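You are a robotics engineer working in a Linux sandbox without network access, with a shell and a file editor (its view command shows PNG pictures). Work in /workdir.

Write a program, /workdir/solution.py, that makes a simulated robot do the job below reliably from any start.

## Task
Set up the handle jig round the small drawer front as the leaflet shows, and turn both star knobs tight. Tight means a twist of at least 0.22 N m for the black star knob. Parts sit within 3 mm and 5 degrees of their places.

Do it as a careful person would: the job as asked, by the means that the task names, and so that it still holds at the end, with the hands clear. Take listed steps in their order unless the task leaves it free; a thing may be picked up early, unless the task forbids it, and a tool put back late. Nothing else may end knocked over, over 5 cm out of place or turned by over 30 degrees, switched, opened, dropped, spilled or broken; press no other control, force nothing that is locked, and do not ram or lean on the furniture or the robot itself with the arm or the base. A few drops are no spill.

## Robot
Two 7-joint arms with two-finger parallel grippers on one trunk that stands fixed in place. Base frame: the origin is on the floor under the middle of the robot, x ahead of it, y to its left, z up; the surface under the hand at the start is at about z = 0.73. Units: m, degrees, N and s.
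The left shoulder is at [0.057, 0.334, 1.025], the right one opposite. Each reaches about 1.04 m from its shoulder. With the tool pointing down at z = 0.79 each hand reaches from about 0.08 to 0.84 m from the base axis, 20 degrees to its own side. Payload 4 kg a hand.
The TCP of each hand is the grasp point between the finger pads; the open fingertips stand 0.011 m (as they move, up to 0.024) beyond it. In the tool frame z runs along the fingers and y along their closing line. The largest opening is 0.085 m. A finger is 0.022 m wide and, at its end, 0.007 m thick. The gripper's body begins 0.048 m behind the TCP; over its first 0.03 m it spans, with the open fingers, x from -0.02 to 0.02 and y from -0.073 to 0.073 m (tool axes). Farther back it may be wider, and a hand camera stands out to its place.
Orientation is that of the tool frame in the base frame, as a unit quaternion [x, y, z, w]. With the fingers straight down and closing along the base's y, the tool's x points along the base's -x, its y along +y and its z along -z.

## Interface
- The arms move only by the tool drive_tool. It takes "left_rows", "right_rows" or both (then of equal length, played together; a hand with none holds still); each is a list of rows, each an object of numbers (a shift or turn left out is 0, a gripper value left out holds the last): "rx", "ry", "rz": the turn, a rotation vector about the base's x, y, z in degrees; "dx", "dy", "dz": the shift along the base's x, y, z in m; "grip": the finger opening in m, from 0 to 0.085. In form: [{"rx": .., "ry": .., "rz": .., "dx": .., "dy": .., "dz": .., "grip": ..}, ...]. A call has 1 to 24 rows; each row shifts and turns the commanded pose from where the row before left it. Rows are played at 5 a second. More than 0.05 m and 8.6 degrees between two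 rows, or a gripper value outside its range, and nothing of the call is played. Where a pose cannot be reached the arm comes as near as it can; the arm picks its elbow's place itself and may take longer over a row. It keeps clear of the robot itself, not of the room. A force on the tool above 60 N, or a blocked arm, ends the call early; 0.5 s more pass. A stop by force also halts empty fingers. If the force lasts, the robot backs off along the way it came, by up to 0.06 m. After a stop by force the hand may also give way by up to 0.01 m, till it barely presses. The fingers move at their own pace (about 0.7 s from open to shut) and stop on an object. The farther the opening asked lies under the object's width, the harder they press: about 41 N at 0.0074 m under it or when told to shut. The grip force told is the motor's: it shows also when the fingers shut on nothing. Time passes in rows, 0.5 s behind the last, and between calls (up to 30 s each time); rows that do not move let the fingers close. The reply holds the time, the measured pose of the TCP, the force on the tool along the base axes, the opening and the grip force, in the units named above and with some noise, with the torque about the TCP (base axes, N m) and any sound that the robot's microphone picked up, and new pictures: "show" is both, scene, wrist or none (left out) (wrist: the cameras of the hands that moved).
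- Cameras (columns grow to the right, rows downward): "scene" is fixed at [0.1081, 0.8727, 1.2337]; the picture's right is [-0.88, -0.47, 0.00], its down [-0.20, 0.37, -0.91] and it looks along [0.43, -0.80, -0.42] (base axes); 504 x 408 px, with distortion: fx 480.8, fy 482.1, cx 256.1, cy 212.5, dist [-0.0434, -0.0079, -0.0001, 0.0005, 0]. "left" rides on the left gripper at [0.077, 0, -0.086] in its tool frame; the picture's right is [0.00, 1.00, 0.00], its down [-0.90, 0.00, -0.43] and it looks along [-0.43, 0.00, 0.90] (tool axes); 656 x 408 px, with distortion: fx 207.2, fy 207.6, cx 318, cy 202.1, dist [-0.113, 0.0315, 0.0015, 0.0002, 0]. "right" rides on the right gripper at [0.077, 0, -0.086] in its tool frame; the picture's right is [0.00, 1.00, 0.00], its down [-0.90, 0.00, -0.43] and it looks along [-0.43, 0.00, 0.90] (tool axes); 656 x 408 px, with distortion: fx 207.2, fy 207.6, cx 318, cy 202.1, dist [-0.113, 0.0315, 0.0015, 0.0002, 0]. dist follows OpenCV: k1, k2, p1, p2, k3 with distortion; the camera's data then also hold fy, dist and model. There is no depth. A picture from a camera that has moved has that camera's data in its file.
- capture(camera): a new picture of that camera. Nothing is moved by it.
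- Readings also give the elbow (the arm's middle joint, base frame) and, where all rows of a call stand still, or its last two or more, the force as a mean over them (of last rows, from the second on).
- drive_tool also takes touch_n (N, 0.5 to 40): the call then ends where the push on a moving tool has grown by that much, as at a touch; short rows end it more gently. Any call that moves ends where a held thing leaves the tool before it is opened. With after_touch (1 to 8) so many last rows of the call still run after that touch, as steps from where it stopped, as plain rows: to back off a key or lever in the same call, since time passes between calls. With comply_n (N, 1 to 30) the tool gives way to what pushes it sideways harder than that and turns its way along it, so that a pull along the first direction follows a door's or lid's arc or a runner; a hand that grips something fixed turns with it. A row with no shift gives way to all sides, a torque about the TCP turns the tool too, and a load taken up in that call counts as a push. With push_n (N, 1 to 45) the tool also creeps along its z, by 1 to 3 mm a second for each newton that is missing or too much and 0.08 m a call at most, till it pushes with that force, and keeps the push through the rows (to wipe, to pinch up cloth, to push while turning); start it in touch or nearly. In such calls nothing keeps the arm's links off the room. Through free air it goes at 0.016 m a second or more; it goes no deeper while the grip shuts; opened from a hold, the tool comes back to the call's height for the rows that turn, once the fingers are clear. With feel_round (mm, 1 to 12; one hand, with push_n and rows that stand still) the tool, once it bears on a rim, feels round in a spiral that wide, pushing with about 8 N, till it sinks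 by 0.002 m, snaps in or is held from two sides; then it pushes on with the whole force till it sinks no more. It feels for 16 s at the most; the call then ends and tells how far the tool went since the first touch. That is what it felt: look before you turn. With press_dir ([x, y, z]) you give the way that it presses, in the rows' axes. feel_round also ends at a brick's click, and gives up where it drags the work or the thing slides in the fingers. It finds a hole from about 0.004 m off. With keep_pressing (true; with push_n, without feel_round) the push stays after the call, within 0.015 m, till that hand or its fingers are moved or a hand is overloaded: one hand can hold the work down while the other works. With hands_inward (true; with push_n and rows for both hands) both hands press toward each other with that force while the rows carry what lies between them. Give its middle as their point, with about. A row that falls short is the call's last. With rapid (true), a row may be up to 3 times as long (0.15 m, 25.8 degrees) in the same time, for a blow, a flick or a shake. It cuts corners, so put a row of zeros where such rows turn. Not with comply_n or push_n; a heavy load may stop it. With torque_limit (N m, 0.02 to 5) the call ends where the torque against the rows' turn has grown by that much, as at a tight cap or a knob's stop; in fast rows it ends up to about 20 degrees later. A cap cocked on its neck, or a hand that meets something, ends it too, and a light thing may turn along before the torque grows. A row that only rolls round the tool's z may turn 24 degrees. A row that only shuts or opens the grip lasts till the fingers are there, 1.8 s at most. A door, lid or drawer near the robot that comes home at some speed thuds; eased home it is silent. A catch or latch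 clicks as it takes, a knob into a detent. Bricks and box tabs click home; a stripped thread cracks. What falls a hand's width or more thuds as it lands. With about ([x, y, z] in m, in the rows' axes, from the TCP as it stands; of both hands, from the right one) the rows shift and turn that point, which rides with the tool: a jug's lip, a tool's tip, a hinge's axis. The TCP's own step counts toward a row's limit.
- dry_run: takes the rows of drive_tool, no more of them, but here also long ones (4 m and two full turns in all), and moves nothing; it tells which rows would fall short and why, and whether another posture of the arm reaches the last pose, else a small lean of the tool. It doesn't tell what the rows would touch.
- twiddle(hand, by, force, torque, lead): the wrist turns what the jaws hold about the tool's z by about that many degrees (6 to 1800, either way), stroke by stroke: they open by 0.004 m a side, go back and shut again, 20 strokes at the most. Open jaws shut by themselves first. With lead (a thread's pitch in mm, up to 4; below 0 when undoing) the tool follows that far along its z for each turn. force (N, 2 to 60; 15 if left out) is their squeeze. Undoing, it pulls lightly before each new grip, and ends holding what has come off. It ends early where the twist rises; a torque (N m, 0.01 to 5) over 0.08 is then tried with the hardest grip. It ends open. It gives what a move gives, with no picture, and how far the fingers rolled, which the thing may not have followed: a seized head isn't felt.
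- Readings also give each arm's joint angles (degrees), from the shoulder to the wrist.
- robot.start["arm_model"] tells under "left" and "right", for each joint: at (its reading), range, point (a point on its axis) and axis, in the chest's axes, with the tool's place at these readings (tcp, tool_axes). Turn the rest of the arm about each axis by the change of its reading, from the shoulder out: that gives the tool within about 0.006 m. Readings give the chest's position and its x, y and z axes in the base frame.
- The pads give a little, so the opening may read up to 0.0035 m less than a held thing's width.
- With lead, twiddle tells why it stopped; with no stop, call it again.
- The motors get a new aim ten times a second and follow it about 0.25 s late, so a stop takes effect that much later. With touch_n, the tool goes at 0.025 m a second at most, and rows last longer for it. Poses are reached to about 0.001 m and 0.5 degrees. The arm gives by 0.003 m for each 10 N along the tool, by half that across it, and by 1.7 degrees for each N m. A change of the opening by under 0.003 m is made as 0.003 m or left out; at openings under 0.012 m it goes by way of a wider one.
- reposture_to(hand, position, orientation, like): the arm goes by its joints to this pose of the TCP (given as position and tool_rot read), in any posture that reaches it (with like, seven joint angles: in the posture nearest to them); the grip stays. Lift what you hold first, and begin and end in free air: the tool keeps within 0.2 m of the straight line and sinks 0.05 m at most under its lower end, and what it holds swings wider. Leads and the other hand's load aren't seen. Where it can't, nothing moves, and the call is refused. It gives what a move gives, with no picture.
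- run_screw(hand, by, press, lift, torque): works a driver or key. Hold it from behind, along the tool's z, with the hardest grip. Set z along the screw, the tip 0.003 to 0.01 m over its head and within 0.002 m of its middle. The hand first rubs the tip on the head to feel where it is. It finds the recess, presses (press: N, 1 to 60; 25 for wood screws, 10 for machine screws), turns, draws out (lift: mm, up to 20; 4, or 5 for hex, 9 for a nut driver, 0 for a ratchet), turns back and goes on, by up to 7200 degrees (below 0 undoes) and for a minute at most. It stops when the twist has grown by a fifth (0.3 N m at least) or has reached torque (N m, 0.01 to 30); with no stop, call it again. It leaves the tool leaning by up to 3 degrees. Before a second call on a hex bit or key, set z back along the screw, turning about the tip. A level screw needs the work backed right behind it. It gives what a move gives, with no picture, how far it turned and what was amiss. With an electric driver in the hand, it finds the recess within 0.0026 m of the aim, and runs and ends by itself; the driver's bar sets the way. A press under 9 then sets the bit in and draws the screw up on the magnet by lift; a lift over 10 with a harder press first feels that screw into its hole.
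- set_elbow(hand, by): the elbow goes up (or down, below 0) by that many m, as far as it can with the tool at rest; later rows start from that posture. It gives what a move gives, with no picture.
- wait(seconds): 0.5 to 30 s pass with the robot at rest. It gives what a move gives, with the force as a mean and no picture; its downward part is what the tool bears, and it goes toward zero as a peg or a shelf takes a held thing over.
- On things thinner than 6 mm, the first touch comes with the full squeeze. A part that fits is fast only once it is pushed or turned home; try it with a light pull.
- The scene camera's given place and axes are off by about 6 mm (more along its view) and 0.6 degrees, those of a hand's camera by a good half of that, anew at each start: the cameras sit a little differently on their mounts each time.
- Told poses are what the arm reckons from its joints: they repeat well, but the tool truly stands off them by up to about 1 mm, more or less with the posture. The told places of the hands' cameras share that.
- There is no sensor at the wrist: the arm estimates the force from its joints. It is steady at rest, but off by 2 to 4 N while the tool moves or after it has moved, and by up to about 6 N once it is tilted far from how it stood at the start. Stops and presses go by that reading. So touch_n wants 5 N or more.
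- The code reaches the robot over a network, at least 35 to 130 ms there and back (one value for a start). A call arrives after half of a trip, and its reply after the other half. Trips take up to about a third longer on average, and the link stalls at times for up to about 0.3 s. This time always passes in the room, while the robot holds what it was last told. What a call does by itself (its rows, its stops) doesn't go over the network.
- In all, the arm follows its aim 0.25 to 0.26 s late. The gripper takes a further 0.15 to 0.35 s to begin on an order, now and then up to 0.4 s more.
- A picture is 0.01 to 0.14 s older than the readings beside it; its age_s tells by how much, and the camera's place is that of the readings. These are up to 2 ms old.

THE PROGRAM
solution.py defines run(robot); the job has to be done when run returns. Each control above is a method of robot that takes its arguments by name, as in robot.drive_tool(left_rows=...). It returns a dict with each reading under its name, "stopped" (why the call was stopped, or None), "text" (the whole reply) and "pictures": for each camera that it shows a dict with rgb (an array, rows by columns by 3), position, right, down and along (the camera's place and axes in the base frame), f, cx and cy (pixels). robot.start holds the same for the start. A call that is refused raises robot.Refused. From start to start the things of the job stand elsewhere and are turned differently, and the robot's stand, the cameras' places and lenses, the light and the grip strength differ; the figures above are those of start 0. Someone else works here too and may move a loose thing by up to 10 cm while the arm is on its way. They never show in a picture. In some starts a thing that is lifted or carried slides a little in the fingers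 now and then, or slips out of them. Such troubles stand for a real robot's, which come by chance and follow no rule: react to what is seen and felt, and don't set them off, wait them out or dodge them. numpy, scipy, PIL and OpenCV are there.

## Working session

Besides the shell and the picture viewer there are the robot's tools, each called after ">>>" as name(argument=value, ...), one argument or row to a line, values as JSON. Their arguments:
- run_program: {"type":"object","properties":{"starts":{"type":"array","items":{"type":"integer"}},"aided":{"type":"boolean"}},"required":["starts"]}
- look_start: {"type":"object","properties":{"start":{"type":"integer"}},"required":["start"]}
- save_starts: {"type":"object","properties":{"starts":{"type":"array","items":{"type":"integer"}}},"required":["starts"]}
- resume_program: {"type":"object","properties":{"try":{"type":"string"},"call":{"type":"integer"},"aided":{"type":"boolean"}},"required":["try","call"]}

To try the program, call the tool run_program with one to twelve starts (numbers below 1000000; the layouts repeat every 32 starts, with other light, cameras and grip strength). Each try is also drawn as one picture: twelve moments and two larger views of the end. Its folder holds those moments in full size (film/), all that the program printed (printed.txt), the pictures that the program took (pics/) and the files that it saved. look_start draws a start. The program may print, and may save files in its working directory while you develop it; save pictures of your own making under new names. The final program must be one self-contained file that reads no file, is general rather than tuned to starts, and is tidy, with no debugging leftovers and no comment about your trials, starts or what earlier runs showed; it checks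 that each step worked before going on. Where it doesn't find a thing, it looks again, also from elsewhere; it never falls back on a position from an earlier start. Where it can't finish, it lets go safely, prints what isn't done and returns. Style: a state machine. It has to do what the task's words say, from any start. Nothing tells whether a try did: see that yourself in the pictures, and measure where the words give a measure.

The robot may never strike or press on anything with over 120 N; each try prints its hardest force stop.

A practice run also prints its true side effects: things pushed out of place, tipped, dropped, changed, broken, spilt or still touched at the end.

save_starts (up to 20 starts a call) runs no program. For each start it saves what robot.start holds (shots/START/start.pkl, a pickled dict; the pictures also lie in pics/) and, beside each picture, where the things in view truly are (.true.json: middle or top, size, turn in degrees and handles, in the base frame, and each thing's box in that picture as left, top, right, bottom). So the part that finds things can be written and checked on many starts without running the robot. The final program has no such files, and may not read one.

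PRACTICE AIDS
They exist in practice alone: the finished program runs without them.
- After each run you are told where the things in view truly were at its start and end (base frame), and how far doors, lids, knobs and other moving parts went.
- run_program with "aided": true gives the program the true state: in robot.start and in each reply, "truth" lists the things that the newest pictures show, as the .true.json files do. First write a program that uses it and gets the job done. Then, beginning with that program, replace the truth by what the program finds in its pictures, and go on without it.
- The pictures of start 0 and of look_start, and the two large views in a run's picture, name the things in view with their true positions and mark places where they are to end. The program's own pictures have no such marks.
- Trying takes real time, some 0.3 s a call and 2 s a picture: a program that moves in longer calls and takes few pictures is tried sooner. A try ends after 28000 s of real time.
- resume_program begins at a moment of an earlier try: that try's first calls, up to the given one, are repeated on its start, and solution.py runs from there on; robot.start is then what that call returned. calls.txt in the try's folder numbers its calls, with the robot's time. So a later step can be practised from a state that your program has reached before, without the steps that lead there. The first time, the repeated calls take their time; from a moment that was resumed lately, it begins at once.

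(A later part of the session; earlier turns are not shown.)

```bash
cd /workdir; cat src/15_kit.py src/45_bench.py src/50_hand.py
```

```text
# ------------------------------------------------------------------------------------------------ the kit (sizes in mm)

def circle(radius, x=0.0, y=0.0, lobes=0, swell=0.0, corners=32):
    turn = np.arange(corners) * 2 * np.pi / corners
    return (radius + swell * np.cos(lobes * turn))[:, None] * np.c_[-np.sin(turn), np.cos(turn)] + [x, y]


def rectangle(width, length):
    return np.array([[1, -1], [1, 1], [-1, 1], [-1, -1]]) * [width / 2, length / 2]


class Prism:
    """An outline drawn out along z: its corners, its bounding planes and points along its edges."""

    def __init__(self, outline, bottom, top, bevel=0.0, hole=False):
        outline, bottom, top, bevel = np.asarray(outline) * MM, bottom * MM, top * MM, bevel * MM
        ring = np.c_[outline, np.zeros(len(outline))]
        self.corners = np.vstack([ring + bottom * UP, ring + top * UP])
        sides = np.roll(ring, -1, axis=0) - ring
        outward = unit(np.cross(sides, UP))
        self.planes = np.vstack([outward, UP, -UP])
        self.offsets = (self.corners @ self.planes.T).max(axis=0)
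        outward = -outward if hole else outward
        edges = []
        for index, (corner, side, normal) in enumerate(zip(ring, sides, outward)):
            count = int(np.clip(np.linalg.norm(side) / 0.003, 1, 24))
            for share in (np.arange(count) + 0.5) / count:
                for level, face in ((top, UP), (bottom, -UP)):
                    point = corner + share * side + level * UP - 0.3 * bevel * (face + normal)
                    edges.append(np.r_[point, unit(side), face, normal, hole])
            if not hole:
                for level in np.arange(bottom + 0.002, top - 0.0015, 0.0025):
                    edges.append(np.r_[corner + level * UP, UP, outward[index - 1], normal, hole])
        self.edges = np.array(edges)

    def distance(self, points):
        """Roughly how far points lie outside it; below zero inside."""
        return (points @ self.planes.T - self.offsets).max(axis=1)

    def crossing(self, eye, points):
        """Where the lines from an eye through points enter it, as shares of the way; inf if they miss it."""
        rate = (points - eye) @ self.planes.T
        share = (self.offsets - 0.0002 - self.planes @ eye) / np.where(np.abs(rate) < 1e-12, 1e-12, rate)
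        enter = np.where(rate < 0, share, -np.inf).max(axis=1)
        return np.where(enter < np.where(rate >= 0, share, np.inf).min(axis=1), enter, np.inf)


class Kind:
    """A sort of thing. Its frame lies in its middle, z up as it sits in the jig, y along its length.

    rests: the angles about y at which it can lie still; fold: its symmetry about z (0 if round);
    flips: whether it is the same upside down; depth: how far below its top the fingertips take it;
    drop: from how far above its seat it may be let go; perch: how high above the table its own support holds it.
    """

    def __init__(self, name, material, prisms, holes=(), rests=(0,), fold=0, flips=False, depth=0, drop=0, perch=0):
        self.name, self.material, self.prisms, self.holes = name, material, prisms, holes
        self.rests, self.fold, self.flips = rests, fold, flips
        self.depth, self.drop, self.perch = depth * MM, drop * MM, perch * MM
        self.corners = np.vstack([prism.corners for prism in prisms])
        self.size = np.ptp(self.corners, axis=0)
        self.radius = np.linalg.norm(self.corners, axis=1).max()
        self.long = self.size[1] > 0.1
        self.across = np.eye(3)[0 if self.long else 1]
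        self.width = self.size @ self.across
        self.edges = np.vstack([prism.edges for prism in (*prisms, *holes)])
        self.edge_owner = np.concatenate([np.full(len(prism.edges), n) for n, prism in enumerate((*prisms, *holes))])
        self.points = self.edges[self.edge_owner < len(prisms), :3]

    def bottom(self, T):
        return apply(T, self.corners)[:, 2].min()

    def attitude(self, rest, heading=0.0):
        """How it is turned when it lies at one of its rests; a tipped knob stands on two of its lobes."""
        return euler(heading, rest) @ euler(18 if self.fold == 5 else 0)

    def twins(self, T, like=None):
        """The poses that look the same as this one. A round thing's begin with x upward, or as in another pose."""
        if self.fold == 0:
            first = (UP if like is None else like[:3, 0]) @ T[:3, :3]
            T = T @ pose(rotation=euler(np.degrees(np.arctan2(first[1], first[0]))))
        count = self.fold or 24
        return np.array([T @ pose(rotation=euler(360 * n / count, over))
                         for n in range(count) for over in ((0, 180) if self.flips else (0,))])


def bore(radius, half_height, x=0.0, y=0.0):
    return Prism(circle(radius, x, y, corners=16), -half_height, half_height, hole=True)


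def bush(name, material, bore_radius):
    return Kind(name, material, [Prism(circle(10.2), -0.5, 11.5, 0.5), Prism(circle(6.6), -11.5, -0.5, 0.5)],
                [bore(bore_radius, 11.5)], rests=(0, 180, 90), depth=9.5)


DOG_HOLES = [(38.5, -54.5), (38.5, 54.5), (0, -95.5), (0, 95.5)]
FENCE_X, DOWELS, STUDS, BUSH_PITCH = -38.5, (-45, 45), (-125, 125), 32
KNOB_RUN = 6.6 * MM

BASE = Kind('base', 'wood', [Prism(rectangle(144, 300), -12, 12)],
            [bore(8.9, 12, x, y) for x, y in DOG_HOLES] + [bore(5.9, 12, FENCE_X, y) for y in DOWELS]
            + [bore(3.5, 12, x, y) for x in (-56, 56) for y in (-135, 135)], fold=1)
RACK = Kind('rack', 'wood', [Prism(rectangle(110, 260), -12, 12)], fold=2)
STAND = Kind('fence stand', 'wood', [Prism(rectangle(30, 150), -8.5, 8.5)],
             [bore(5.9, 8.5, 0, y) for y in DOWELS], fold=2)
STUD = Kind('stud', 'silver', [Prism(circle(4), -21.5, 21.5)])
PEG = Kind('washer peg', 'wood', [Prism(circle(7), -12, -2), Prism(circle(3), -2, 5.5)])
DOG = Kind('brass dog', 'brass', [Prism(circle(10), 1.2, 16.8, 1.2), Prism(circle(7.6), -16.8, 1.2, 1)],
           rests=(0, 180, 83), depth=12.5)
FENCE = Kind('fence', 'beech', [Prism(rectangle(20, 140), -2.5, 15.5)]
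             + [Prism(circle(4.7, 0, y, corners=16), -15.5, -2.5, 1) for y in DOWELS],
             rests=(0, 180, 90), fold=2, depth=13, perch=4)
FRONT = Kind('drawer front', 'beech', [Prism(rectangle(56, 170), -9, 9)],
             rests=(0, 90), fold=2, flips=True, depth=6, drop=8)
SPACER = Kind('spacer block', 'brown', [Prism(rectangle(32, 32), -9.5, 9.5, 1)], [bore(4.7, 9.5)],
              rests=(0, 90), fold=4, flips=True, depth=14)
BAR = Kind('guide bar', 'red', [Prism(rectangle(40, 290), -6, 6, 1)],
           [bore(4.5, 6, 0, y) for y in STUDS] + [bore(7.4, 6, 0, n * BUSH_PITCH) for n in range(-2, 3)],
           rests=(0, 90), fold=2, flips=True, depth=10, drop=3, perch=6)
BLACK_BUSH = bush('black bush', 'black', 4)
SILVER_BUSH = bush('silver bush', 'silver', 2.3)
WASHER = Kind('washer', 'silver', [Prism(circle(12), -2, 2, 0.5)], [bore(4.8, 2)],
              flips=True, depth=5, drop=6, perch=34)
KNOB = Kind('star knob', 'black',
            [Prism(circle(18.5, lobes=5, swell=1.7, corners=40), -3, 10.5, 1.5), Prism(circle(9.3), -10.5, -3)],
            [bore(4.3, 10.5)], rests=(0, 180, 90, 35), fold=5, depth=13)


class Body:
    """A thing in the room, and how well the pictures bore it out."""

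    def __init__(self, kind, T, score=0.0):
        self.kind, self.T, self.score = kind, T, score

    @property
    def position(self):
        return self.T[:3, 3]

    @property
    def upright(self):
        return self.T[2, 2] > 0.8 or (self.kind.flips and self.T[2, 2] < -0.8)

    def near(self, point, margin):
        return np.linalg.norm(self.position - point) < self.kind.radius + margin

    def distance(self, points):
        """Roughly how far points lie outside its solid; below zero inside."""
        local = apply(inverse(self.T), points)
        solid = np.min([prism.distance(local) for prism in self.kind.prisms], axis=0)
        return np.max([solid] + [-hole.distance(local * [1, 1, 0]) for hole in self.kind.holes], axis=0)


class Slot:
    """A place in the jig: the leaflet's step, the thing's pose in the base's frame, and how far it slides in.

    aim: how far off its middle the thing is put, within its play, to leave room for the drawer front.
    seen: the pose, also in the base's frame, in which the thing has been seen to sit there.
    """

    def __init__(self, step, kind, place, travel, aim=(0, 0)):
        self.step, self.kind, self.local, self.travel = step, kind, pose(np.array(place) * MM), travel * MM
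        self.aim, self.seen = np.r_[aim, 0] * MM, None

    def fits(self, seen):
        """Whether a pose in the base's frame lies within 3 mm and 5 degrees of this place."""
        turned = angle_between(seen[:3, 2], UP) if self.kind.fold in (0, 5) else turn_between(seen, self.local)
        return np.linalg.norm(seen[:3, 3] - self.local[:3, 3]) < 0.003 and turned < 5


def leaflet():
    return ([Slot(2, DOG, (x, y, 10.8), 18, (0.4, 0) if x else (0, np.sign(y) * 0.4)) for x, y in DOG_HOLES]
            + [Slot(3, FENCE, (FENCE_X, 0, 14.5), 13, (-0.4, 0)), Slot(4, FRONT, (0, 0, 21), 18)]
            + [Slot(5, SPACER, (0, y, 21.5), 43) for y in STUDS] + [Slot(6, BAR, (0, 0, 37), 24)]
            + [Slot(7, SILVER_BUSH if n else BLACK_BUSH, (0, n * BUSH_PITCH, 43.5), 11) for n in (0, -2, 2)]
            + [Slot(8, WASHER, (0, y, 45), 12) for y in STUDS] + [Slot(9, KNOB, (0, y, 64.1), 1.4) for y in STUDS])


# ------------------------------------------------------------------------------------------- what is known of the bench

class Bench:
    """The base with what sits in it, the fixtures, the loose parts and the height of everything else."""

    def __init__(self, base):
        self.base, self.slots = base, leaflet()
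        self.fixtures, self.pegs, self.loose, self.doubts = [], [], [], []
        self.ground = np.full(MAP_SHAPE, TABLE_Z, np.float32)

    def jig(self):
        studs = [Body(STUD, self.base.T @ pose([0, y * MM, 0.0335])) for y in STUDS]
        parts = [Body(slot.kind, self.base.T @ slot.seen) for slot in self.slots if slot.seen is not None]
        return [self.base] + studs + parts

    def bodies(self, without=None):
        return [body for body in self.jig() + self.fixtures + self.pegs + self.loose if body is not without]

    def open_slots(self):
        """The empty places of the leaflet's next step."""
        empty = [slot for slot in self.slots if slot.seen is None]
        return [slot for slot in empty if slot.step == empty[0].step]

    def missing(self, kind):
        wanted = sum(slot.kind is kind and slot.seen is None for slot in self.slots) + (kind in (RACK, STAND))
        return wanted - sum(body.kind is kind for body in self.loose + self.fixtures)

    def admit(self, candidates, least_score):
        """Takes the best candidates for loose parts, whatever their kinds."""
        for body in sorted(candidates, key=lambda body: -body.score):
            least = max(least_score, 0.5) if body.kind.material == 'beech' else least_score
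            self.loose += best_of([body], self.missing(body.kind), self.bodies(), least)

    def survey(self, views):
        """Finds the fixtures and every part that is not yet in the jig: first those that lie plainly, then the rest."""
        self.loose, candidates = [], []
        for kinds in ([RACK], [BAR, FRONT, FENCE], [STAND], [KNOB, SPACER, DOG, WASHER, SILVER_BUSH, BLACK_BUSH]):
            kinds = [kind for kind in kinds if self.missing(kind)]
            self.ground = ground_map(views, self.bodies()) if kinds else self.ground
            for kind in kinds:
                search = Search(kind, views, self.bodies(), self.ground)
                if kind.depth:
                    found = search.resting(self.missing(kind))
                    self.admit(found, SURE)
                    candidates += found
                else:
                    self.fixtures += (self.under_fence(kind)
                                      or best_of(search.resting(1), 1, [self.base] + self.loose, LIKELY))
        self.ground = ground_map(views, self.bodies())
        for kind in {slot.kind for slot in self.slots if self.missing(slot.kind)}:
            candidates += Search(kind, views, self.bodies(), self.ground).tumbled(self.missing(kind))
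        self.admit(candidates, LIKELY)
        for body in self.loose:
            if body.score < 0.72:
                seen_in = in_sight(views, body.position, self.ground)
                leaning = identify_tumbled(body.kind, body.T, seen_in, self.bodies(without=body))
                if leaning.score > body.score + 0.04:
                    body.T, body.score = leaning.T, leaning.score
        self.ground = ground_map(views, self.bodies())

    def under_fence(self, kind):
        """The stand, if the fence sits in it and hides it."""
        return [Body(STAND, shifted(body.T, -0.011 * UP), 1) for body in self.loose
                if kind is STAND and body.kind is FENCE and body.upright
                and 0.002 < FENCE.bottom(body.T) - TABLE_Z < 0.007]

    def on_jig(self, body):
        return np.any(footprint(body.kind, body.T) & self.plate()) and body.position[2] > TABLE_Z + 0.02

    def plate(self):
        return footprint(BASE, self.base.T)

    def refit(self, body, views, also=()):
        """Fits a body's place and heading anew."""
        slack = [3, 3, 0.2, 0.05, 0.05, 1 if body.kind.long else 8]
        body.T = fit(body.kind, body.T, views, slack, self.bodies(without=body) + list(also))

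    def refresh(self, view, part):
        """Measures a part and its neighbours in a close picture. False if one of them is no longer there.

        One picture does not overrule a survey that has since found the thing at that same place again.
        """
        eye = view.camera[:3, 3]
        for body in [self.base] + self.fixtures + self.loose:
            others = self.bodies(without=body)
            if body not in self.loose:
                if body.near(part.position, 0.04):
                    self.refit(body, [view])
            elif body is part or (body.near(part.position, 0.12)
                                  and view.sees(apply(body.T, body.kind.corners)).mean() > 0.7
                                  and not hidden(eye, body.position[None], others)[0]):
                self.refit(body, [view])
                body.score = likeness(body.kind, body.T, [view], others)
                doubted = any(np.linalg.norm(body.position - place) < 0.005 for place in self.doubts)
                if body.score < (0.33 if body is part else 0.15) and not doubted:
                    self.doubts.append(body.position)
                    return False
        return True

    def locate(self, slot, view, held):
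        """Where a slot is, as measured in one picture."""
        self.refit(self.base, [view], [held])
        place = self.base.T @ shifted(slot.local, slot.aim)
        if slot.step == 7:
            bar = next(body for body in self.jig() if body.kind is BAR)
            others = [body for body in self.jig() if body.kind is not BAR] + [held]
            bar = fit(BAR, bar.T, [view], [0.7, 0.7, 0.2, 0.05, 0.05, 0.2], others, reaches=(3, 2, 2))
            place[:2, 3] = apply(bar, slot.local[:3, 3] * [1, 1, 0])[:2]
        return place

    def measure(self, kind, local, views):
        """The pose of a part that should sit at a place of the jig, both in the base's frame, and how well it shows."""
        place = self.base.T @ local
        others = [body for body in self.bodies()
                  if body.kind is not kind or np.linalg.norm(body.position - place[:3, 3]) > 0.007]
        guesses = [place @ pose(rotation=euler(turn)) for turn in (range(0, 72, 12) if kind is KNOB else [0])]
        poses = [fit(kind, T, views, [2, 2, 1.5, 1, 1, 5], others, reaches=(5, 3, 2, 2)) for T in guesses]
        scores = [likeness(kind, T, views, others) for T in poses]
        return inverse(self.base.T) @ poses[np.argmax(scores)], max(scores)

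    def confirm(self, slot, views, least_score):
        """Whether the pictures show a part sitting in a slot as it should; if so, it is noted there."""
        seen, score = self.measure(slot.kind, slot.local, views)
        if score > least_score and slot.fits(seen):
            slot.seen = seen
        return slot.seen is not None

    def take(self, body):
        """Forgets a part that has been picked up; whatever it lay on stays."""
        self.loose.remove(body)
        covered = footprint(body.kind, body.T) > self.plate()
        underside = apply(body.T, body.kind.corners)[:, 2].max() - body.kind.size[2]
        if body.kind is WASHER and abs(underside - TABLE_Z - WASHER.perch) < 0.002 and not self.on_jig(body):
            self.pegs.append(Body(PEG, body.T))
        elif underside > TABLE_Z + 0.007:
            self.ground[covered] = np.maximum(self.ground[covered], underside)

    def relief(self, without=None):
        height = cv2.resize(self.ground, None, fx=2, fy=2, interpolation=cv2.INTER_NEAREST)
        shapes = [apply(body.T, prism.corners) for body in self.bodies(without) for prism in body.kind.prisms]
        drawn = np.zeros_like(height)
        for corners in sorted(shapes, key=lambda corners: corners[:, 2].max()):
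            fill_hull(drawn, ((corners[:, :2] - MAP_ORIGIN) / MM + 0.5)[:, ::-1], corners[:, 2].max())
        return Relief(np.maximum(height, drawn))


class Relief:
    """The height of everything on the table, mm by mm, and the same spread sideways by 3, 6 and 12 mm."""

    def __init__(self, height):
        self.maps = [height]
        for cells in (3, 3, 6):
            self.maps.append(grown(self.maps[-1], cells))

    def intrusion(self, poses, points):
        """How deep points that ride with each pose sink into each of the maps at most: [pose, map]."""
        world = carried(poses, points)
        x, y = (np.clip((world[..., n] - MAP_ORIGIN[n]) / MM + 1, 0, self.maps[0].shape[n] - 1).astype(int)
                for n in (0, 1))
        return np.stack([(height[x, y] - world[..., 2]).max(axis=1) for height in self.maps], axis=1)

    def free_spots(self, radius, count):
        """The roomiest places on the table that both hands reach well."""
        room = cv2.distanceTransform((self.maps[0] < TABLE_Z + 0.002).astype(np.uint8), cv2.DIST_L2, 5) * MM
        x, y = (MAP_ORIGIN[n] + MM * index for n, index in enumerate(np.indices(room.shape, sparse=True)))
        merit = np.minimum(room, radius + 0.07) - 0.1 * np.hypot(x - 0.42, y)
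        merit[(room < radius + 0.015) | (x < 0.31 + radius) | (x > 0.55) | (np.abs(y) > 0.25)] = -1
        spots = []
        while len(spots) < count and merit.max() > -1:
            spots.append(MAP_ORIGIN + MM * np.array(np.unravel_index(merit.argmax(), merit.shape)))
            merit[np.hypot(x - spots[-1][0], y - spots[-1][1]) < 0.05] = -1
        return spots


# ----------------------------------------------------------------------------------------------------------------- arms

UPPER_ARM, FOREARM, WRIST_TO_TCP = 0.421, 0.314, 0.3095
ELBOW_REACH = {'left': 0.6, 'right': 0.46}
OPEN = 0.085
TWIST, THREAD_PITCH = 0.35, 1.25


def wrist_of(T):
    return T[..., :3, 3] - WRIST_TO_TCP * T[..., :3, 2]


class Hand:
    """One arm: its readings and the moves that it makes.

    aim: the pose that the tool has been told to hold; balked: tool poses at which it has failed;
    mount: the correction to its camera's pose; offset: what brings its readings into line with the other arm's.
    """

    def __init__(self, robot, name):
        self.robot, self.name = robot, name
        self.side = 1 if name == 'left' else -1
        self.shoulder = np.array([0.06, 0.33 * self.side, 1.025])
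        self.home = tool_pose([0.38, 0.36 * self.side, 1.02], 90 * self.side)
        self.mount, self.offset, self.calibrated, self.table_colour = np.eye(4), np.zeros(3), False, None
        self.reply, self.balked = robot.start, []
        self.aim = self.tool

    def reading(self, name):
        return np.array(self.reply[f'{self.name}_{name}'], float)

    @property
    def tool(self):
        return pose(self.reading('position') + self.offset, Rotation.from_quat(self.reading('tool_rot')).as_matrix())

    @property
    def gap(self):
        return float(self.reading('finger_gap'))

    def forearm(self, T):
        """The way that the forearm points at tool poses, with the elbow as high as it goes."""
        span = wrist_of(T) - self.shoulder
        length, line = np.linalg.norm(span, axis=-1, keepdims=True), unit(span)
        cosine = np.clip((length ** 2 + FOREARM ** 2 - UPPER_ARM ** 2) / (2 * length * FOREARM), -1, 1)
        return line * cosine - unit(UP - line * line[..., 2:]) * np.sqrt(1 - cosine ** 2)

    def roll(self, T):
        """How far the wrist is rolled from its stop (0..360) at tool poses."""
        hinge = np.cross(self.forearm(T), T[..., :3, 2])
        x, y = (np.sum(hinge * T[..., :3, n], axis=-1) for n in (0, 1))
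        return self.side * np.degrees(np.arctan2(-x, y)) % 360

    def elbow_room(self, T):
        """How much farther out to the side the raised elbow may go at tool poses."""
        return ELBOW_REACH[self.name] - self.side * (wrist_of(T) - FOREARM * self.forearm(T))[..., 1]

    def ease(self, T):
        """Above zero where the arm reaches a tool pose, clear of the other at its home; one or more if in comfort."""
        length = np.linalg.norm(wrist_of(T) - self.shoulder, axis=-1)
        bend, roll = angle_between(self.forearm(T), T[..., :3, 2]), self.roll(T)
        apart = np.minimum(*(np.linalg.norm(point[..., :2] - self.home[:2, 3] * [1, -1], axis=-1)
                             for point in (T[..., :3, 3], wrist_of(T))))
        return np.min([(0.729 - length) / 0.03, (length - 0.27) / 0.03, (bend - 16) / 15, (112 - bend) / 10,
                       (roll - 18) / 20, (342 - roll) / 20, (apart - 0.22) / 0.05,
                       (self.elbow_room(T) - 0.04) / 0.03], axis=0)

    def line(self, start, end, step):
        """Tool poses from one pose to another, turning the way round that keeps the wrist off its stop."""
        first, last = tool_angles(start), tool_angles(end)
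        short = (last[2] - first[2] + 180) % 360 - 180
        ways = []
        for turn in (short, short - 360 * np.sign(short)):
            change = np.r_[(last - first)[:2], turn]
            count = int(max(1, np.ceil(np.linalg.norm(end[:3, 3] - start[:3, 3]) / step),
                            np.ceil((np.linalg.norm(change[:2]) + abs(turn)) / 7.0)))
            share = np.arange(count + 1)[:, None] / count
            lean, yaw = (Rotation.from_rotvec((first + share * change) * part, degrees=True) for part in (1 - UP, UP))
            way = np.tile(np.eye(4), (count + 1, 1, 1))
            way[:, :3, 3] = start[:3, 3] + share * (end[:3, 3] - start[:3, 3])
            way[:, :3, :3] = (lean * yaw).as_matrix() @ FINGERS_DOWN
            if np.abs(np.diff(self.roll(way))).max() < 180:
                return list(way[1:])
            ways.append(way)
        return list(ways[0][1:])

    def lines(self, stops, step):
        return [T for start, end in zip(stops, stops[1:]) if not np.allclose(start, end, atol=1e-5)
                for T in self.line(start, end, step)]

    def call(self, control, **arguments):
        self.reply = getattr(self.robot, control)(hand=self.name, **arguments)
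        self.aim = self.tool

    def drive(self, way, grip=None, **options):
        """Plays tool poses as the rows of one call. False if it was stopped or fell short."""
        rows = []
        for last, T in zip([self.aim, *way], way):
            turn = Rotation.from_matrix(T[:3, :3] @ last[:3, :3].T).as_rotvec(degrees=True)
            row = dict(zip(('dx', 'dy', 'dz', 'rx', 'ry', 'rz'), np.r_[T[:3, 3] - last[:3, 3], turn].tolist()))
            rows.append(row if grip is None else dict(row, grip=float(grip)))
        self.reply = self.robot.drive_tool(**{f'{self.name}_rows': rows}, **options)
        tool, end = self.tool, way[-1]
        near = np.linalg.norm((tool - end)[:3, 3]) < 0.006 and turn_between(tool, end) < 3
        arrived = near and not self.reply['stopped']
        # The tool trembles round its aim, so one reading says little about where the aim truly is.
        self.aim = between(end, tool, 0.2) if arrived and 'push_n' not in options else tool
        return arrived

    def move(self, *stops, step=0.04, **options):
        """Goes through poses along straight lines, minding the elbow on the way. False if it did not get there."""
        way, arrived = self.lines([self.aim, *stops], step) or [self.aim], True
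        while way and arrived:
            leaning = np.cumsum([angle_between(a[:3, 2], b[:3, 2]) + 0.2 * turn_between(a, b)
                                 for a, b in zip([self.aim, *way], way)])
            safe = max(self.elbow_swing(), 0) + 0.005 * leaning < np.minimum(self.elbow_room(np.array(way)), 0.2)
            count = int(np.clip(np.sum(np.cumprod(safe | (leaning < 3))), 2, 24))
            stretch, way = way[:count], way[count:]
            arrived = self.drive(stretch, **options)
            swung = not -0.1 < self.elbow_swing() < np.clip(self.elbow_room(self.tool) - 0.075, 0.02, 0.08)
            if swung and leaning[len(stretch) - 1] > 3 and not self.reply['stopped']:
                self.raise_elbow()
        return arrived

    def raise_elbow(self):
        self.call('set_elbow', by=0.2)

    def elbow_swing(self):
        """How far the elbow has swung out to the side from its highest place, toward where it could meet the room."""
        return self.side * self.reading('elbow')[1] + self.elbow_room(self.tool) - ELBOW_REACH[self.name]

    def rise(self, height, step=0.015, **options):
        return self.move(shifted(self.aim, height * UP), step=step, **options)

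    def set_fingers(self, gap):
        self.drive([self.aim] * 2, grip=gap)

    def screw(self):
        """Turns a knob clockwise for a while. True once it resists with the twist that counts as tight."""
        self.call('twiddle', by=900, force=15, torque=TWIST, lead=THREAD_PITCH)
        return 'rose to the torque' in self.reply['text']

    def look(self):
        self.drive([self.aim], show='wrist')
        return View(self.reply['pictures'][self.name], self, shifted(self.tool, -self.offset), self.gap)

    def reposture(self):
        """Goes home by the joints, with the elbow up and the wrist unflipped; failing that, raises the elbow."""
        try:
            self.call('reposture_to', position=self.home[:3, 3].tolist(), like=[0, 25, 0, 95, 0, 60, 90],
                      orientation=Rotation.from_matrix(self.home[:3, :3]).as_quat().tolist())
        except self.robot.Refused:
            self.raise_elbow()
```

```bash
cd /workdir; for p in "91 159" "93 309" "95 129"; do set -- $p; echo "=========== $1"; n=$(grep -n "did not close" runs/046_start$1/log.txt | head -1 | cut -d: -f1); sed -n "$((n-22)),$((n+1))p" runs/046_start$1/log.txt | cut -c1-220; done
```

```text
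=========== 91
  148 t277 l 1 {'show': 'wrist'} [590.1 155.5 829.6] [-0.1 -0.1 75.7] F[0.5 1.9 0.8] g26.9 E[ 341  223 1319]  
   > plan_route 5 z830
  149 t278 l 2  [638.6 143.2 854.2] [-0.1  0.1 75.6] F[-0.4  0.4  0.5] g26.9 E[ 363  221 1294]  
  150 t278 l 1 {'show': 'wrist'} [638.6 143.  854.4] [-0.1 -0.1 75.6] F[0.7 1.4 0.6] g26.9 E[ 362  220 1295]  
   > measure brass dog 0.78 off [-0.1 -0.4 -0.7] [-1.6 -0.4 -1.2]
== choose @150 458s
   plan left brass dog cost 2.21 pick [879.1 300.5 775.7] [   0.8  -22.5 -177.9] open 20/36 goal [589.3 -35.  752.7] [-76.1   0.   -0. ] slot True drop 0.0
== approach @150 459s
   > plan_route 5 z854
  151 t283 l 17  [676.1 284.1 824.5] [  0.7 -20.  170.9] F[-0.5  1.4 -1.1] g26.9 E[ 339  230 1323]  
  152 t285 l 7  [879.6 301.  819.8] [   0.6  -22.4 -178. ] F[-0.5  0.   0.1] g26.9 E[ 453  265 1159]  
  153 t286 l 2  [879.3 301.  820. ] [   0.7  -22.5 -178. ] F[-0.6  2.  -0.3] g35.5 E[ 452  265 1160]  
  154 t287 l 1 {'show': 'wrist'} [879.3 301.  820.1] [   0.7  -22.5 -178. ] F[-0.5  2.1 -0.2] g35.5 E[ 452  265 1160]  
   > refresh True 0.72 [885.7 300.8 746.8] [2.9 0.  0. ]
   plan left brass dog cost 2.05 pick [878.1 300.  775.7] [   2.2  -22.4 -174.3] open 20/36 goal [589.3 -35.  752.7] [-76.1   0.   -0. ] slot True drop 0.0
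== grasp @154 463s
   > plan_route 5 z820
  155 t288 l 1  [878.  299.7 820.4] [   2.2  -22.3 -174.2] F[0.4 2.1 0.4] g35.5 E[ 452  258 1159]  
  156 t291 l 12 {'touch_n': 7.0} [878.4 299.9 775.8] [   2.2  -22.4 -174.2] F[-1.3  1.8 -0.6] g35.5 E[ 458  251 1138]  
  157 t293 l 2  [878.2 300.  776.6] [   2.2  -22.4 -174.2] F[-0.6  2.2  0.1] g0.0 E[ 457  252 1139]  
  158 t294 l 2  [878.1 300.  776.6] [   2.2  -22.4 -174.2] F[-0.8  2.   0. ] g36.0 E[ 457  252 1139]  
  159 t295 l 2  [877.7 300.2 820.5] [   2.2  -22.3 -174.2] F[-0.9  1.8 -0.2] g36.0 E[ 451  255 1159]  
!! The fingers did not close on the brass dog.
== survey @159 467s
=========== 93
  298 t539 l 4  [588.   61.3 852.7] [ 0.1 -0.4 59.1] F[ 0.   0.1 -2.8] g27.3 E[ 350  211 1305]  
  299 t540 l 1 {'show': 'wrist'} [588.1  61.3 852.3] [ 0.  -0.3 59. ] F[ 0.   0.1 -2.6] g27.3 E[ 351  210 1305]  
   > plan_route 5 z853
  300 t541 l 2  [544.5  87.3 876.9] [-0.  -0.4 59. ] F[ 0.2  1.8 -2. ] g27.3 E[ 312  230 1345]  
  301 t542 l 1 {'show': 'wrist'} [545.3  86.9 876.8] [ 0.  -0.3 59. ] F[ 0.3  1.5 -1.7] g27.3 E[ 313  229 1345]  
   > measure black bush 0.67 off [-0.7  0.7 -1.3] [-0.4  0.   0.4]
== choose @301 576s
   plan left silver bush cost 0.91 pick [794.6 362.5 767.9] [ -0.5  -7.5 176.4] open 20/36 goal [589.3  -3.4 785.8] [-36.6  -0.1  -0. ] slot True drop 0.0
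== approach @301 577s
   > plan_route 5 z877
  302 t548 l 21  [795.1 362.2 813. ] [ -0.5  -7.3 176.4] F[ 0.8  0.7 -1.4] g27.3 E[ 451  319 1179]  
  303 t549 l 2  [794.5 362.4 812.3] [ -0.5  -7.2 176.4] F[ 0.9  0.7 -1.6] g36.3 E[ 449  319 1181]  
  304 t550 l 1 {'show': 'wrist'} [794.5 362.4 812.4] [ -0.5  -7.3 176.4] F[ 0.9  0.7 -1.6] g36.3 E[ 449  319 1181]  
   > refresh True 0.79 [793.9 362.3 741.5] [ 0.1 -0.   0. ]
   plan left silver bush cost 0.78 pick [794.8 362.4 767.8] [   1.    -7.4 -172.7] open 20/36 goal [589.3  -3.4 785.8] [-36.6  -0.1  -0. ] slot True drop 0.0
== grasp @304 583s
   > plan_route 5 z813
  305 t552 l 2  [794.3 362.5 812.7] [   0.9   -7.4 -172.5] F[ 2.   1.6 -1.1] g36.3 E[ 450  311 1181]  
  306 t555 l 12 {'touch_n': 7.0} [794.7 362.3 767.9] [   0.9   -7.4 -172.5] F[ 1.   1.6 -0.4] g36.3 E[ 457  308 1162]  
  307 t556 l 2  [794.7 362.2 768.4] [   0.9   -7.4 -172.5] F[ 1.2  1.7 -0.4] g0.0 E[ 457  308 1163]  
  308 t558 l 2  [794.7 362.2 768.4] [   0.9   -7.4 -172.5] F[ 1.2  1.6 -0.3] g36.9 E[ 457  308 1163]  
  309 t559 l 2  [794.4 362.5 813.3] [   0.9   -7.4 -172.5] F[ 1.1  0.4 -0.3] g36.9 E[ 450  308 1182]  
!! The fingers did not close on the silver bush.
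== survey @309 587s
=========== 95
  118 t227 r 2  [588.8 -15.7 845.7] [  0.4   0.1 -52.7] F[ 0.6 -0.5  0.4] g27.5 E[ 352 -177 1286]  
  119 t228 r 1 {'show': 'wrist'} [588.8 -15.7 845.7] [  0.2   0.2 -52.7] F[ 1.  -0.6 -0.1] g27.5 E[ 352 -177 1286]  
   > measure brass dog 0.74 off [-0.   0.3  0.1] [-0.5 -0.7  1. ]
== choose @119 326s
   plan left brass dog cost 0.33 pick [615.7 328.  775. ] [ 7.5 -0.2 88.7] open 20/36 goal [588.6  56.1 753.3] [82.2  0.   0. ] slot True drop 0.0
== approach @119 332s
   > plan_route 5 z847
  120 t232 r 11  [ 381.  -359.  1019.5] [ -0.    0.2 -89.9] F[-0.1  0.5 -0.4] g27.5 E[  89 -334 1444]  
  121 t234 r 2  [ 381.3 -359.  1019.6] [  0.2   0.  -89.9] F[-0.5 -0.3  0. ] g85.1 E[  89 -334 1444]  
  122 t236 l 2  [ 379.2  360.3 1019.6] [-0.2 -0.2 90. ] F[-1.1  1.7  1. ] g36.5 E[  87  330 1445]  
   > plan_route 5 z1020
  123 t239 l 8  [615.1 328.4 819.8] [ 7.5 -0.3 88.6] F[-1.8 -1.2  0.5] g36.5 E[ 361  264 1312]  
  124 t240 l 1 {'show': 'wrist'} [615.1 328.5 819.8] [ 7.5 -0.2 88.7] F[-1.9 -1.3  0.4] g36.5 E[ 361  264 1312]  
   > refresh True 0.64 [615.8 330.8 746.8] [19.8 -0.   0. ]
   plan left brass dog cost 0.32 pick [615.5 328.5 775.1] [ 7.4 -1.1 81.7] open 20/36 goal [588.6  56.1 753.3] [82.2  0.   0. ] slot True drop 0.0
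== grasp @124 339s
   > plan_route 5 z820
  125 t242 l 2  [615.4 329.6 820.1] [ 7.4 -1.2 81.8] F[-2.5 -0.9  1.2] g36.5 E[ 358  271 1316]  
  126 t245 l 12 {'touch_n': 7.0} [615.2 328.7 773.8] [ 7.4 -1.2 81.8] F[-1.5 -0.5  0.6] g36.5 E[ 378  268 1293]  
  127 t247 l 2  [615.2 328.7 773.8] [ 7.4 -1.2 81.8] F[-1.5 -0.6  0.6] g0.0 E[ 378  268 1293]  
  128 t248 l 2  [615.2 328.7 773.8] [ 7.4 -1.2 81.8] F[-1.5 -0.6  0.6] g35.8 E[ 378  268 1293]  
  129 t249 l 2  [615.1 329.  820.2] [ 7.4 -1.2 81.8] F[-3.6 -0.4 -0.1] g35.8 E[ 357  269 1316]  
!! The fingers did not close on the brass dog.
== survey @129 343s
```

```bash
cd /workdir; n=$(grep -n "is not seen to sit" runs/046_start93/log.txt | head -1 | cut -d: -f1); sed -n "$((n-45)),$((n+1))p" runs/046_start93/log.txt | cut -c1-220; grep -n "measure" runs/046_start93/log.txt | tail -14
```

```text
   > measure silver bush 0.07 off [ 0.5 -0.3 -0.1] [-0.  0. -0.]
     base 0.82 [589.1  60.2 742.5] [ 0.  -0.1 -0.1]
     rack 0.81 [628.6 325.8 742.2] [89.8  0.  -0. ]
     fence stand 0.68 [ 601.6 -210.3  739.3] [-0.1  2.2 -0.1]
     star knob 0.79 [ 750.3 -269.2  740.5] [59.6  0.   0. ]
     star knob 0.79 [ 765.5 -176.   740.5] [77.3  0.   0. ]
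     washer 0.80 [734.  355.1 766. ] [ 0. -0.  0.]
     washer 0.79 [734.1 295.2 766. ] [ 0.2 -0.  -0. ]
     silver bush 0.88 [836.4 334.2 741.5] [-0. -0.  0.]
== choose @410 720s
   plan left silver bush cost 5.10 pick [832.3 341.2 769.4] [-25.9 -15.1 -59.7] open 20/30 goal [589.1  -3.7 786. ] [-81.3  -0.1   0. ] slot True drop 0.0
== approach @410 720s
  411 t732 l 2  [ 379.5  359.8 1020. ] [-0.1  0.1 90. ] F[ 0.6  0.5 -1.2] g30.9 E[  87  341 1444]  
   > plan_route 5 z1020
  412 t736 l 18  [612.3 351.2 914. ] [ -13.6   -7.6 -162. ] F[ 1.9  1.5 -0.1] g30.9 E[ 306  357 1365]  
  413 t740 l 17  [831.3 342.2 813.3] [-25.7 -15.  -59.8] F[ 0.9  0.7 -0.3] g30.9 E[ 458  387 1145]  
  414 t741 l 1 {'show': 'wrist'} [831.1 342.5 813.6] [-25.8 -15.1 -59.9] F[ 0.7  0.5 -0.4] g30.9 E[ 459  386 1147]  
   > refresh True 0.53 [836.8 334.6 741.5] [-0. -0. -0.]
   plan left silver bush cost 4.76 pick [832.7 341.6 769.4] [-26.  -15.  -59.9] open 20/30 goal [589.1  -3.7 786. ] [98.7  0.1 -0. ] slot True drop 0.0
== grasp @414 728s
   > plan_route 5 z814
  415 t742 l 1  [832.4 343.1 814. ] [-25.8 -15.1 -59.9] F[ 0.7  0.7 -0.4] g30.9 E[ 458  388 1145]  
  416 t745 l 12 {'touch_n': 7.0} [831.8 342.8 768.9] [-25.8 -15.1 -59.9] F[ 1.4  0.7 -0.1] g30.9 E[ 465  389 1124]  
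  417 t747 l 2  [832.  342.9 769.9] [-25.8 -15.1 -59.9] F[ 1.1  0.3 -0.4] g20.7 E[ 465  389 1124]  
  418 t749 l 7 {'touch_n': 20} [831.8 343.  800. ] [-25.8 -15.1 -59.9] F[ 0.3  1.  -1.4] g20.7 E[ 460  388 1140]  
  419 t750 l 1 {'show': 'wrist'} [831.8 343.  799.5] [-25.8 -15.1 -59.7] F[ 0.2  0.9 -1.3] g20.7 E[ 461  388 1139]  
   > fit_held silver bush 0.51 moved [ 0.8 -1.1  0.7] [ 0.1  0.  -0. ] at [837.5 333.7 771.8] [120.3  -0.2  -0.1]
== carry @419 733s
   > plan_route 5 z850
  420 t755 l 21  [587.9   8.4 834.5] [-29.8  -4.7 -81.3] F[ 1.7  1.6 -0.6] g20.7 E[ 337  208 1316]  
== align @420 736s
  421 t755 l 1 {'show': 'wrist'} [587.6   8.4 834.6] [-29.8  -4.7 -81.3] F[ 1.7  1.6 -0.4] g20.7 E[ 337  208 1316]  
   > fit_held silver bush 0.47 moved [-0.4 -0.4 -0.2] [ 0.1 -0.  -0. ] at [589.1  -2.9 806.7] [98.7 -0.  -0.1]
   > locate [589.2  -2.8 785.9] [-0.1 -0.  -0.1]
== insert @421 738s
  422 t756 l 1  [587.5   9.  831.3] [-29.9  -4.6 -81.2] F[ 1.3  1.7 -0.1] g20.7 E[ 340  209 1315]  
  423 t759 l 11 {'touch_n': 7.0} [587.8   7.5 813.5] [-30.1  -4.8 -81.3] F[ 1.5 -0.8  1.6] g20.7 E[ 349  208 1306] stopped in row 11 (left hand): the force on the tool changed by as much as was asked; the commanded pose 
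== release @423 741s
  424 t761 l 2  [588.3   8.9 813.3] [-30.1  -4.8 -81.3] F[0.8 1.8 1.1] g27.6 E[ 348  209 1304]  
  425 t762 l 4  [587.9   8.5 858.5] [-30.1  -4.8 -81.3] F[ 1.1  1.9 -1.8] g27.6 E[ 327  211 1326]  
  426 t763 l 1 {'show': 'wrist'} [588.    8.8 858. ] [-30.1  -4.8 -81.3] F[ 1.2  1.8 -1.8] g27.6 E[ 327  211 1326]  
   > plan_route 5 z858
  427 t764 l 2  [636.9  17.9 882.6] [-30.   -4.5 -81.2] F[-0.6  0.9  1.1] g27.6 E[ 346  212 1310]  
  428 t765 l 1 {'show': 'wrist'} [637.   18.  881.9] [-29.9  -4.4 -81.3] F[0.5 1.  1.4] g27.6 E[ 347  213 1309]  
   > measure silver bush 0.70 off [-0.4  3.1  0.6] [-2.   0.2 -0. ]
!! The silver bush is not seen to sit in its place.
== survey @428 746s
410:  241 t436 r 2 {'push_n': 12, 'feel_round': 5, 'press_dir': [0, 0, -1]} [589.4 -61.7 782.3] [ -8.1  -0.1 -89.1] F[0.7 0.4 0.4] g32.1 E[ 378 -181 1256] stopped in row 2 (right hand): it sank and bears again, or is held from two sides; the commanded pose is now the measured one 
418:   > measure spacer block 0.62 off [-0.2 -0.2 -1. ] [-0.8 -0.4  0.2]
449:  261 t474 l 2 {'push_n': 12, 'feel_round': 5, 'press_dir': [0, 0, -1]} [590.1  64.1 797.9] [-7.1  0.4 89.9] F[0.8 0.8 2.2] g39.9 E[ 363  210 1290] stopped in row 2 (left hand): it sank and bears again, or is held from two sides; the commanded pose is now the measured one 
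457:   > measure guide bar 0.71 off [ 0.2  1.  -1. ] [-0.5 -0.1  0. ]
485:  279 t509 l 2 {'push_n': 12, 'feel_round': 5, 'press_dir': [0, 0, -1]} [588.5 127.5 811.4] [ -1.   -0.4 105.5] F[ 0.3  0.5 -0.9] g20.1 E[ 348  214 1309] stopped in row 2 (left hand): it sank and bears again, or is held from two sides; the commanded pose is now the measured one 
493:   > measure silver bush 0.83 off [-0.8  1.3 -0.5] [ 0.1  0.3 -0. ]
528:   > measure black bush 0.67 off [-0.7  0.7 -1.3] [-0.4  0.   0.4]
649:   > measure silver bush 0.07 off [ 0.5 -0.3 -0.1] [-0.  0. -0.]
693:   > measure silver bush 0.70 off [-0.4  3.1  0.6] [-2.   0.2 -0. ]
797:   > measure silver bush 0.77 off [-0.5  1.4  0.3] [-0.5 -1.   0. ]
839:   > measure washer 0.82 off [-0.2 -1.   0.6] [ 1.1 -0.2  0. ]
874:   > measure washer 0.74 off [-0.9 -0.5  1.2] [-0.3 -1.6  0.1]
972:   > measure star knob 0.74 off [-0.1 -0.2 -5.2] [-1.5  0.1 45.4]
993:   > measure star knob 0.78 off [ 0.3  0.  -4.5] [-0.8 -0.7 44.6]
```

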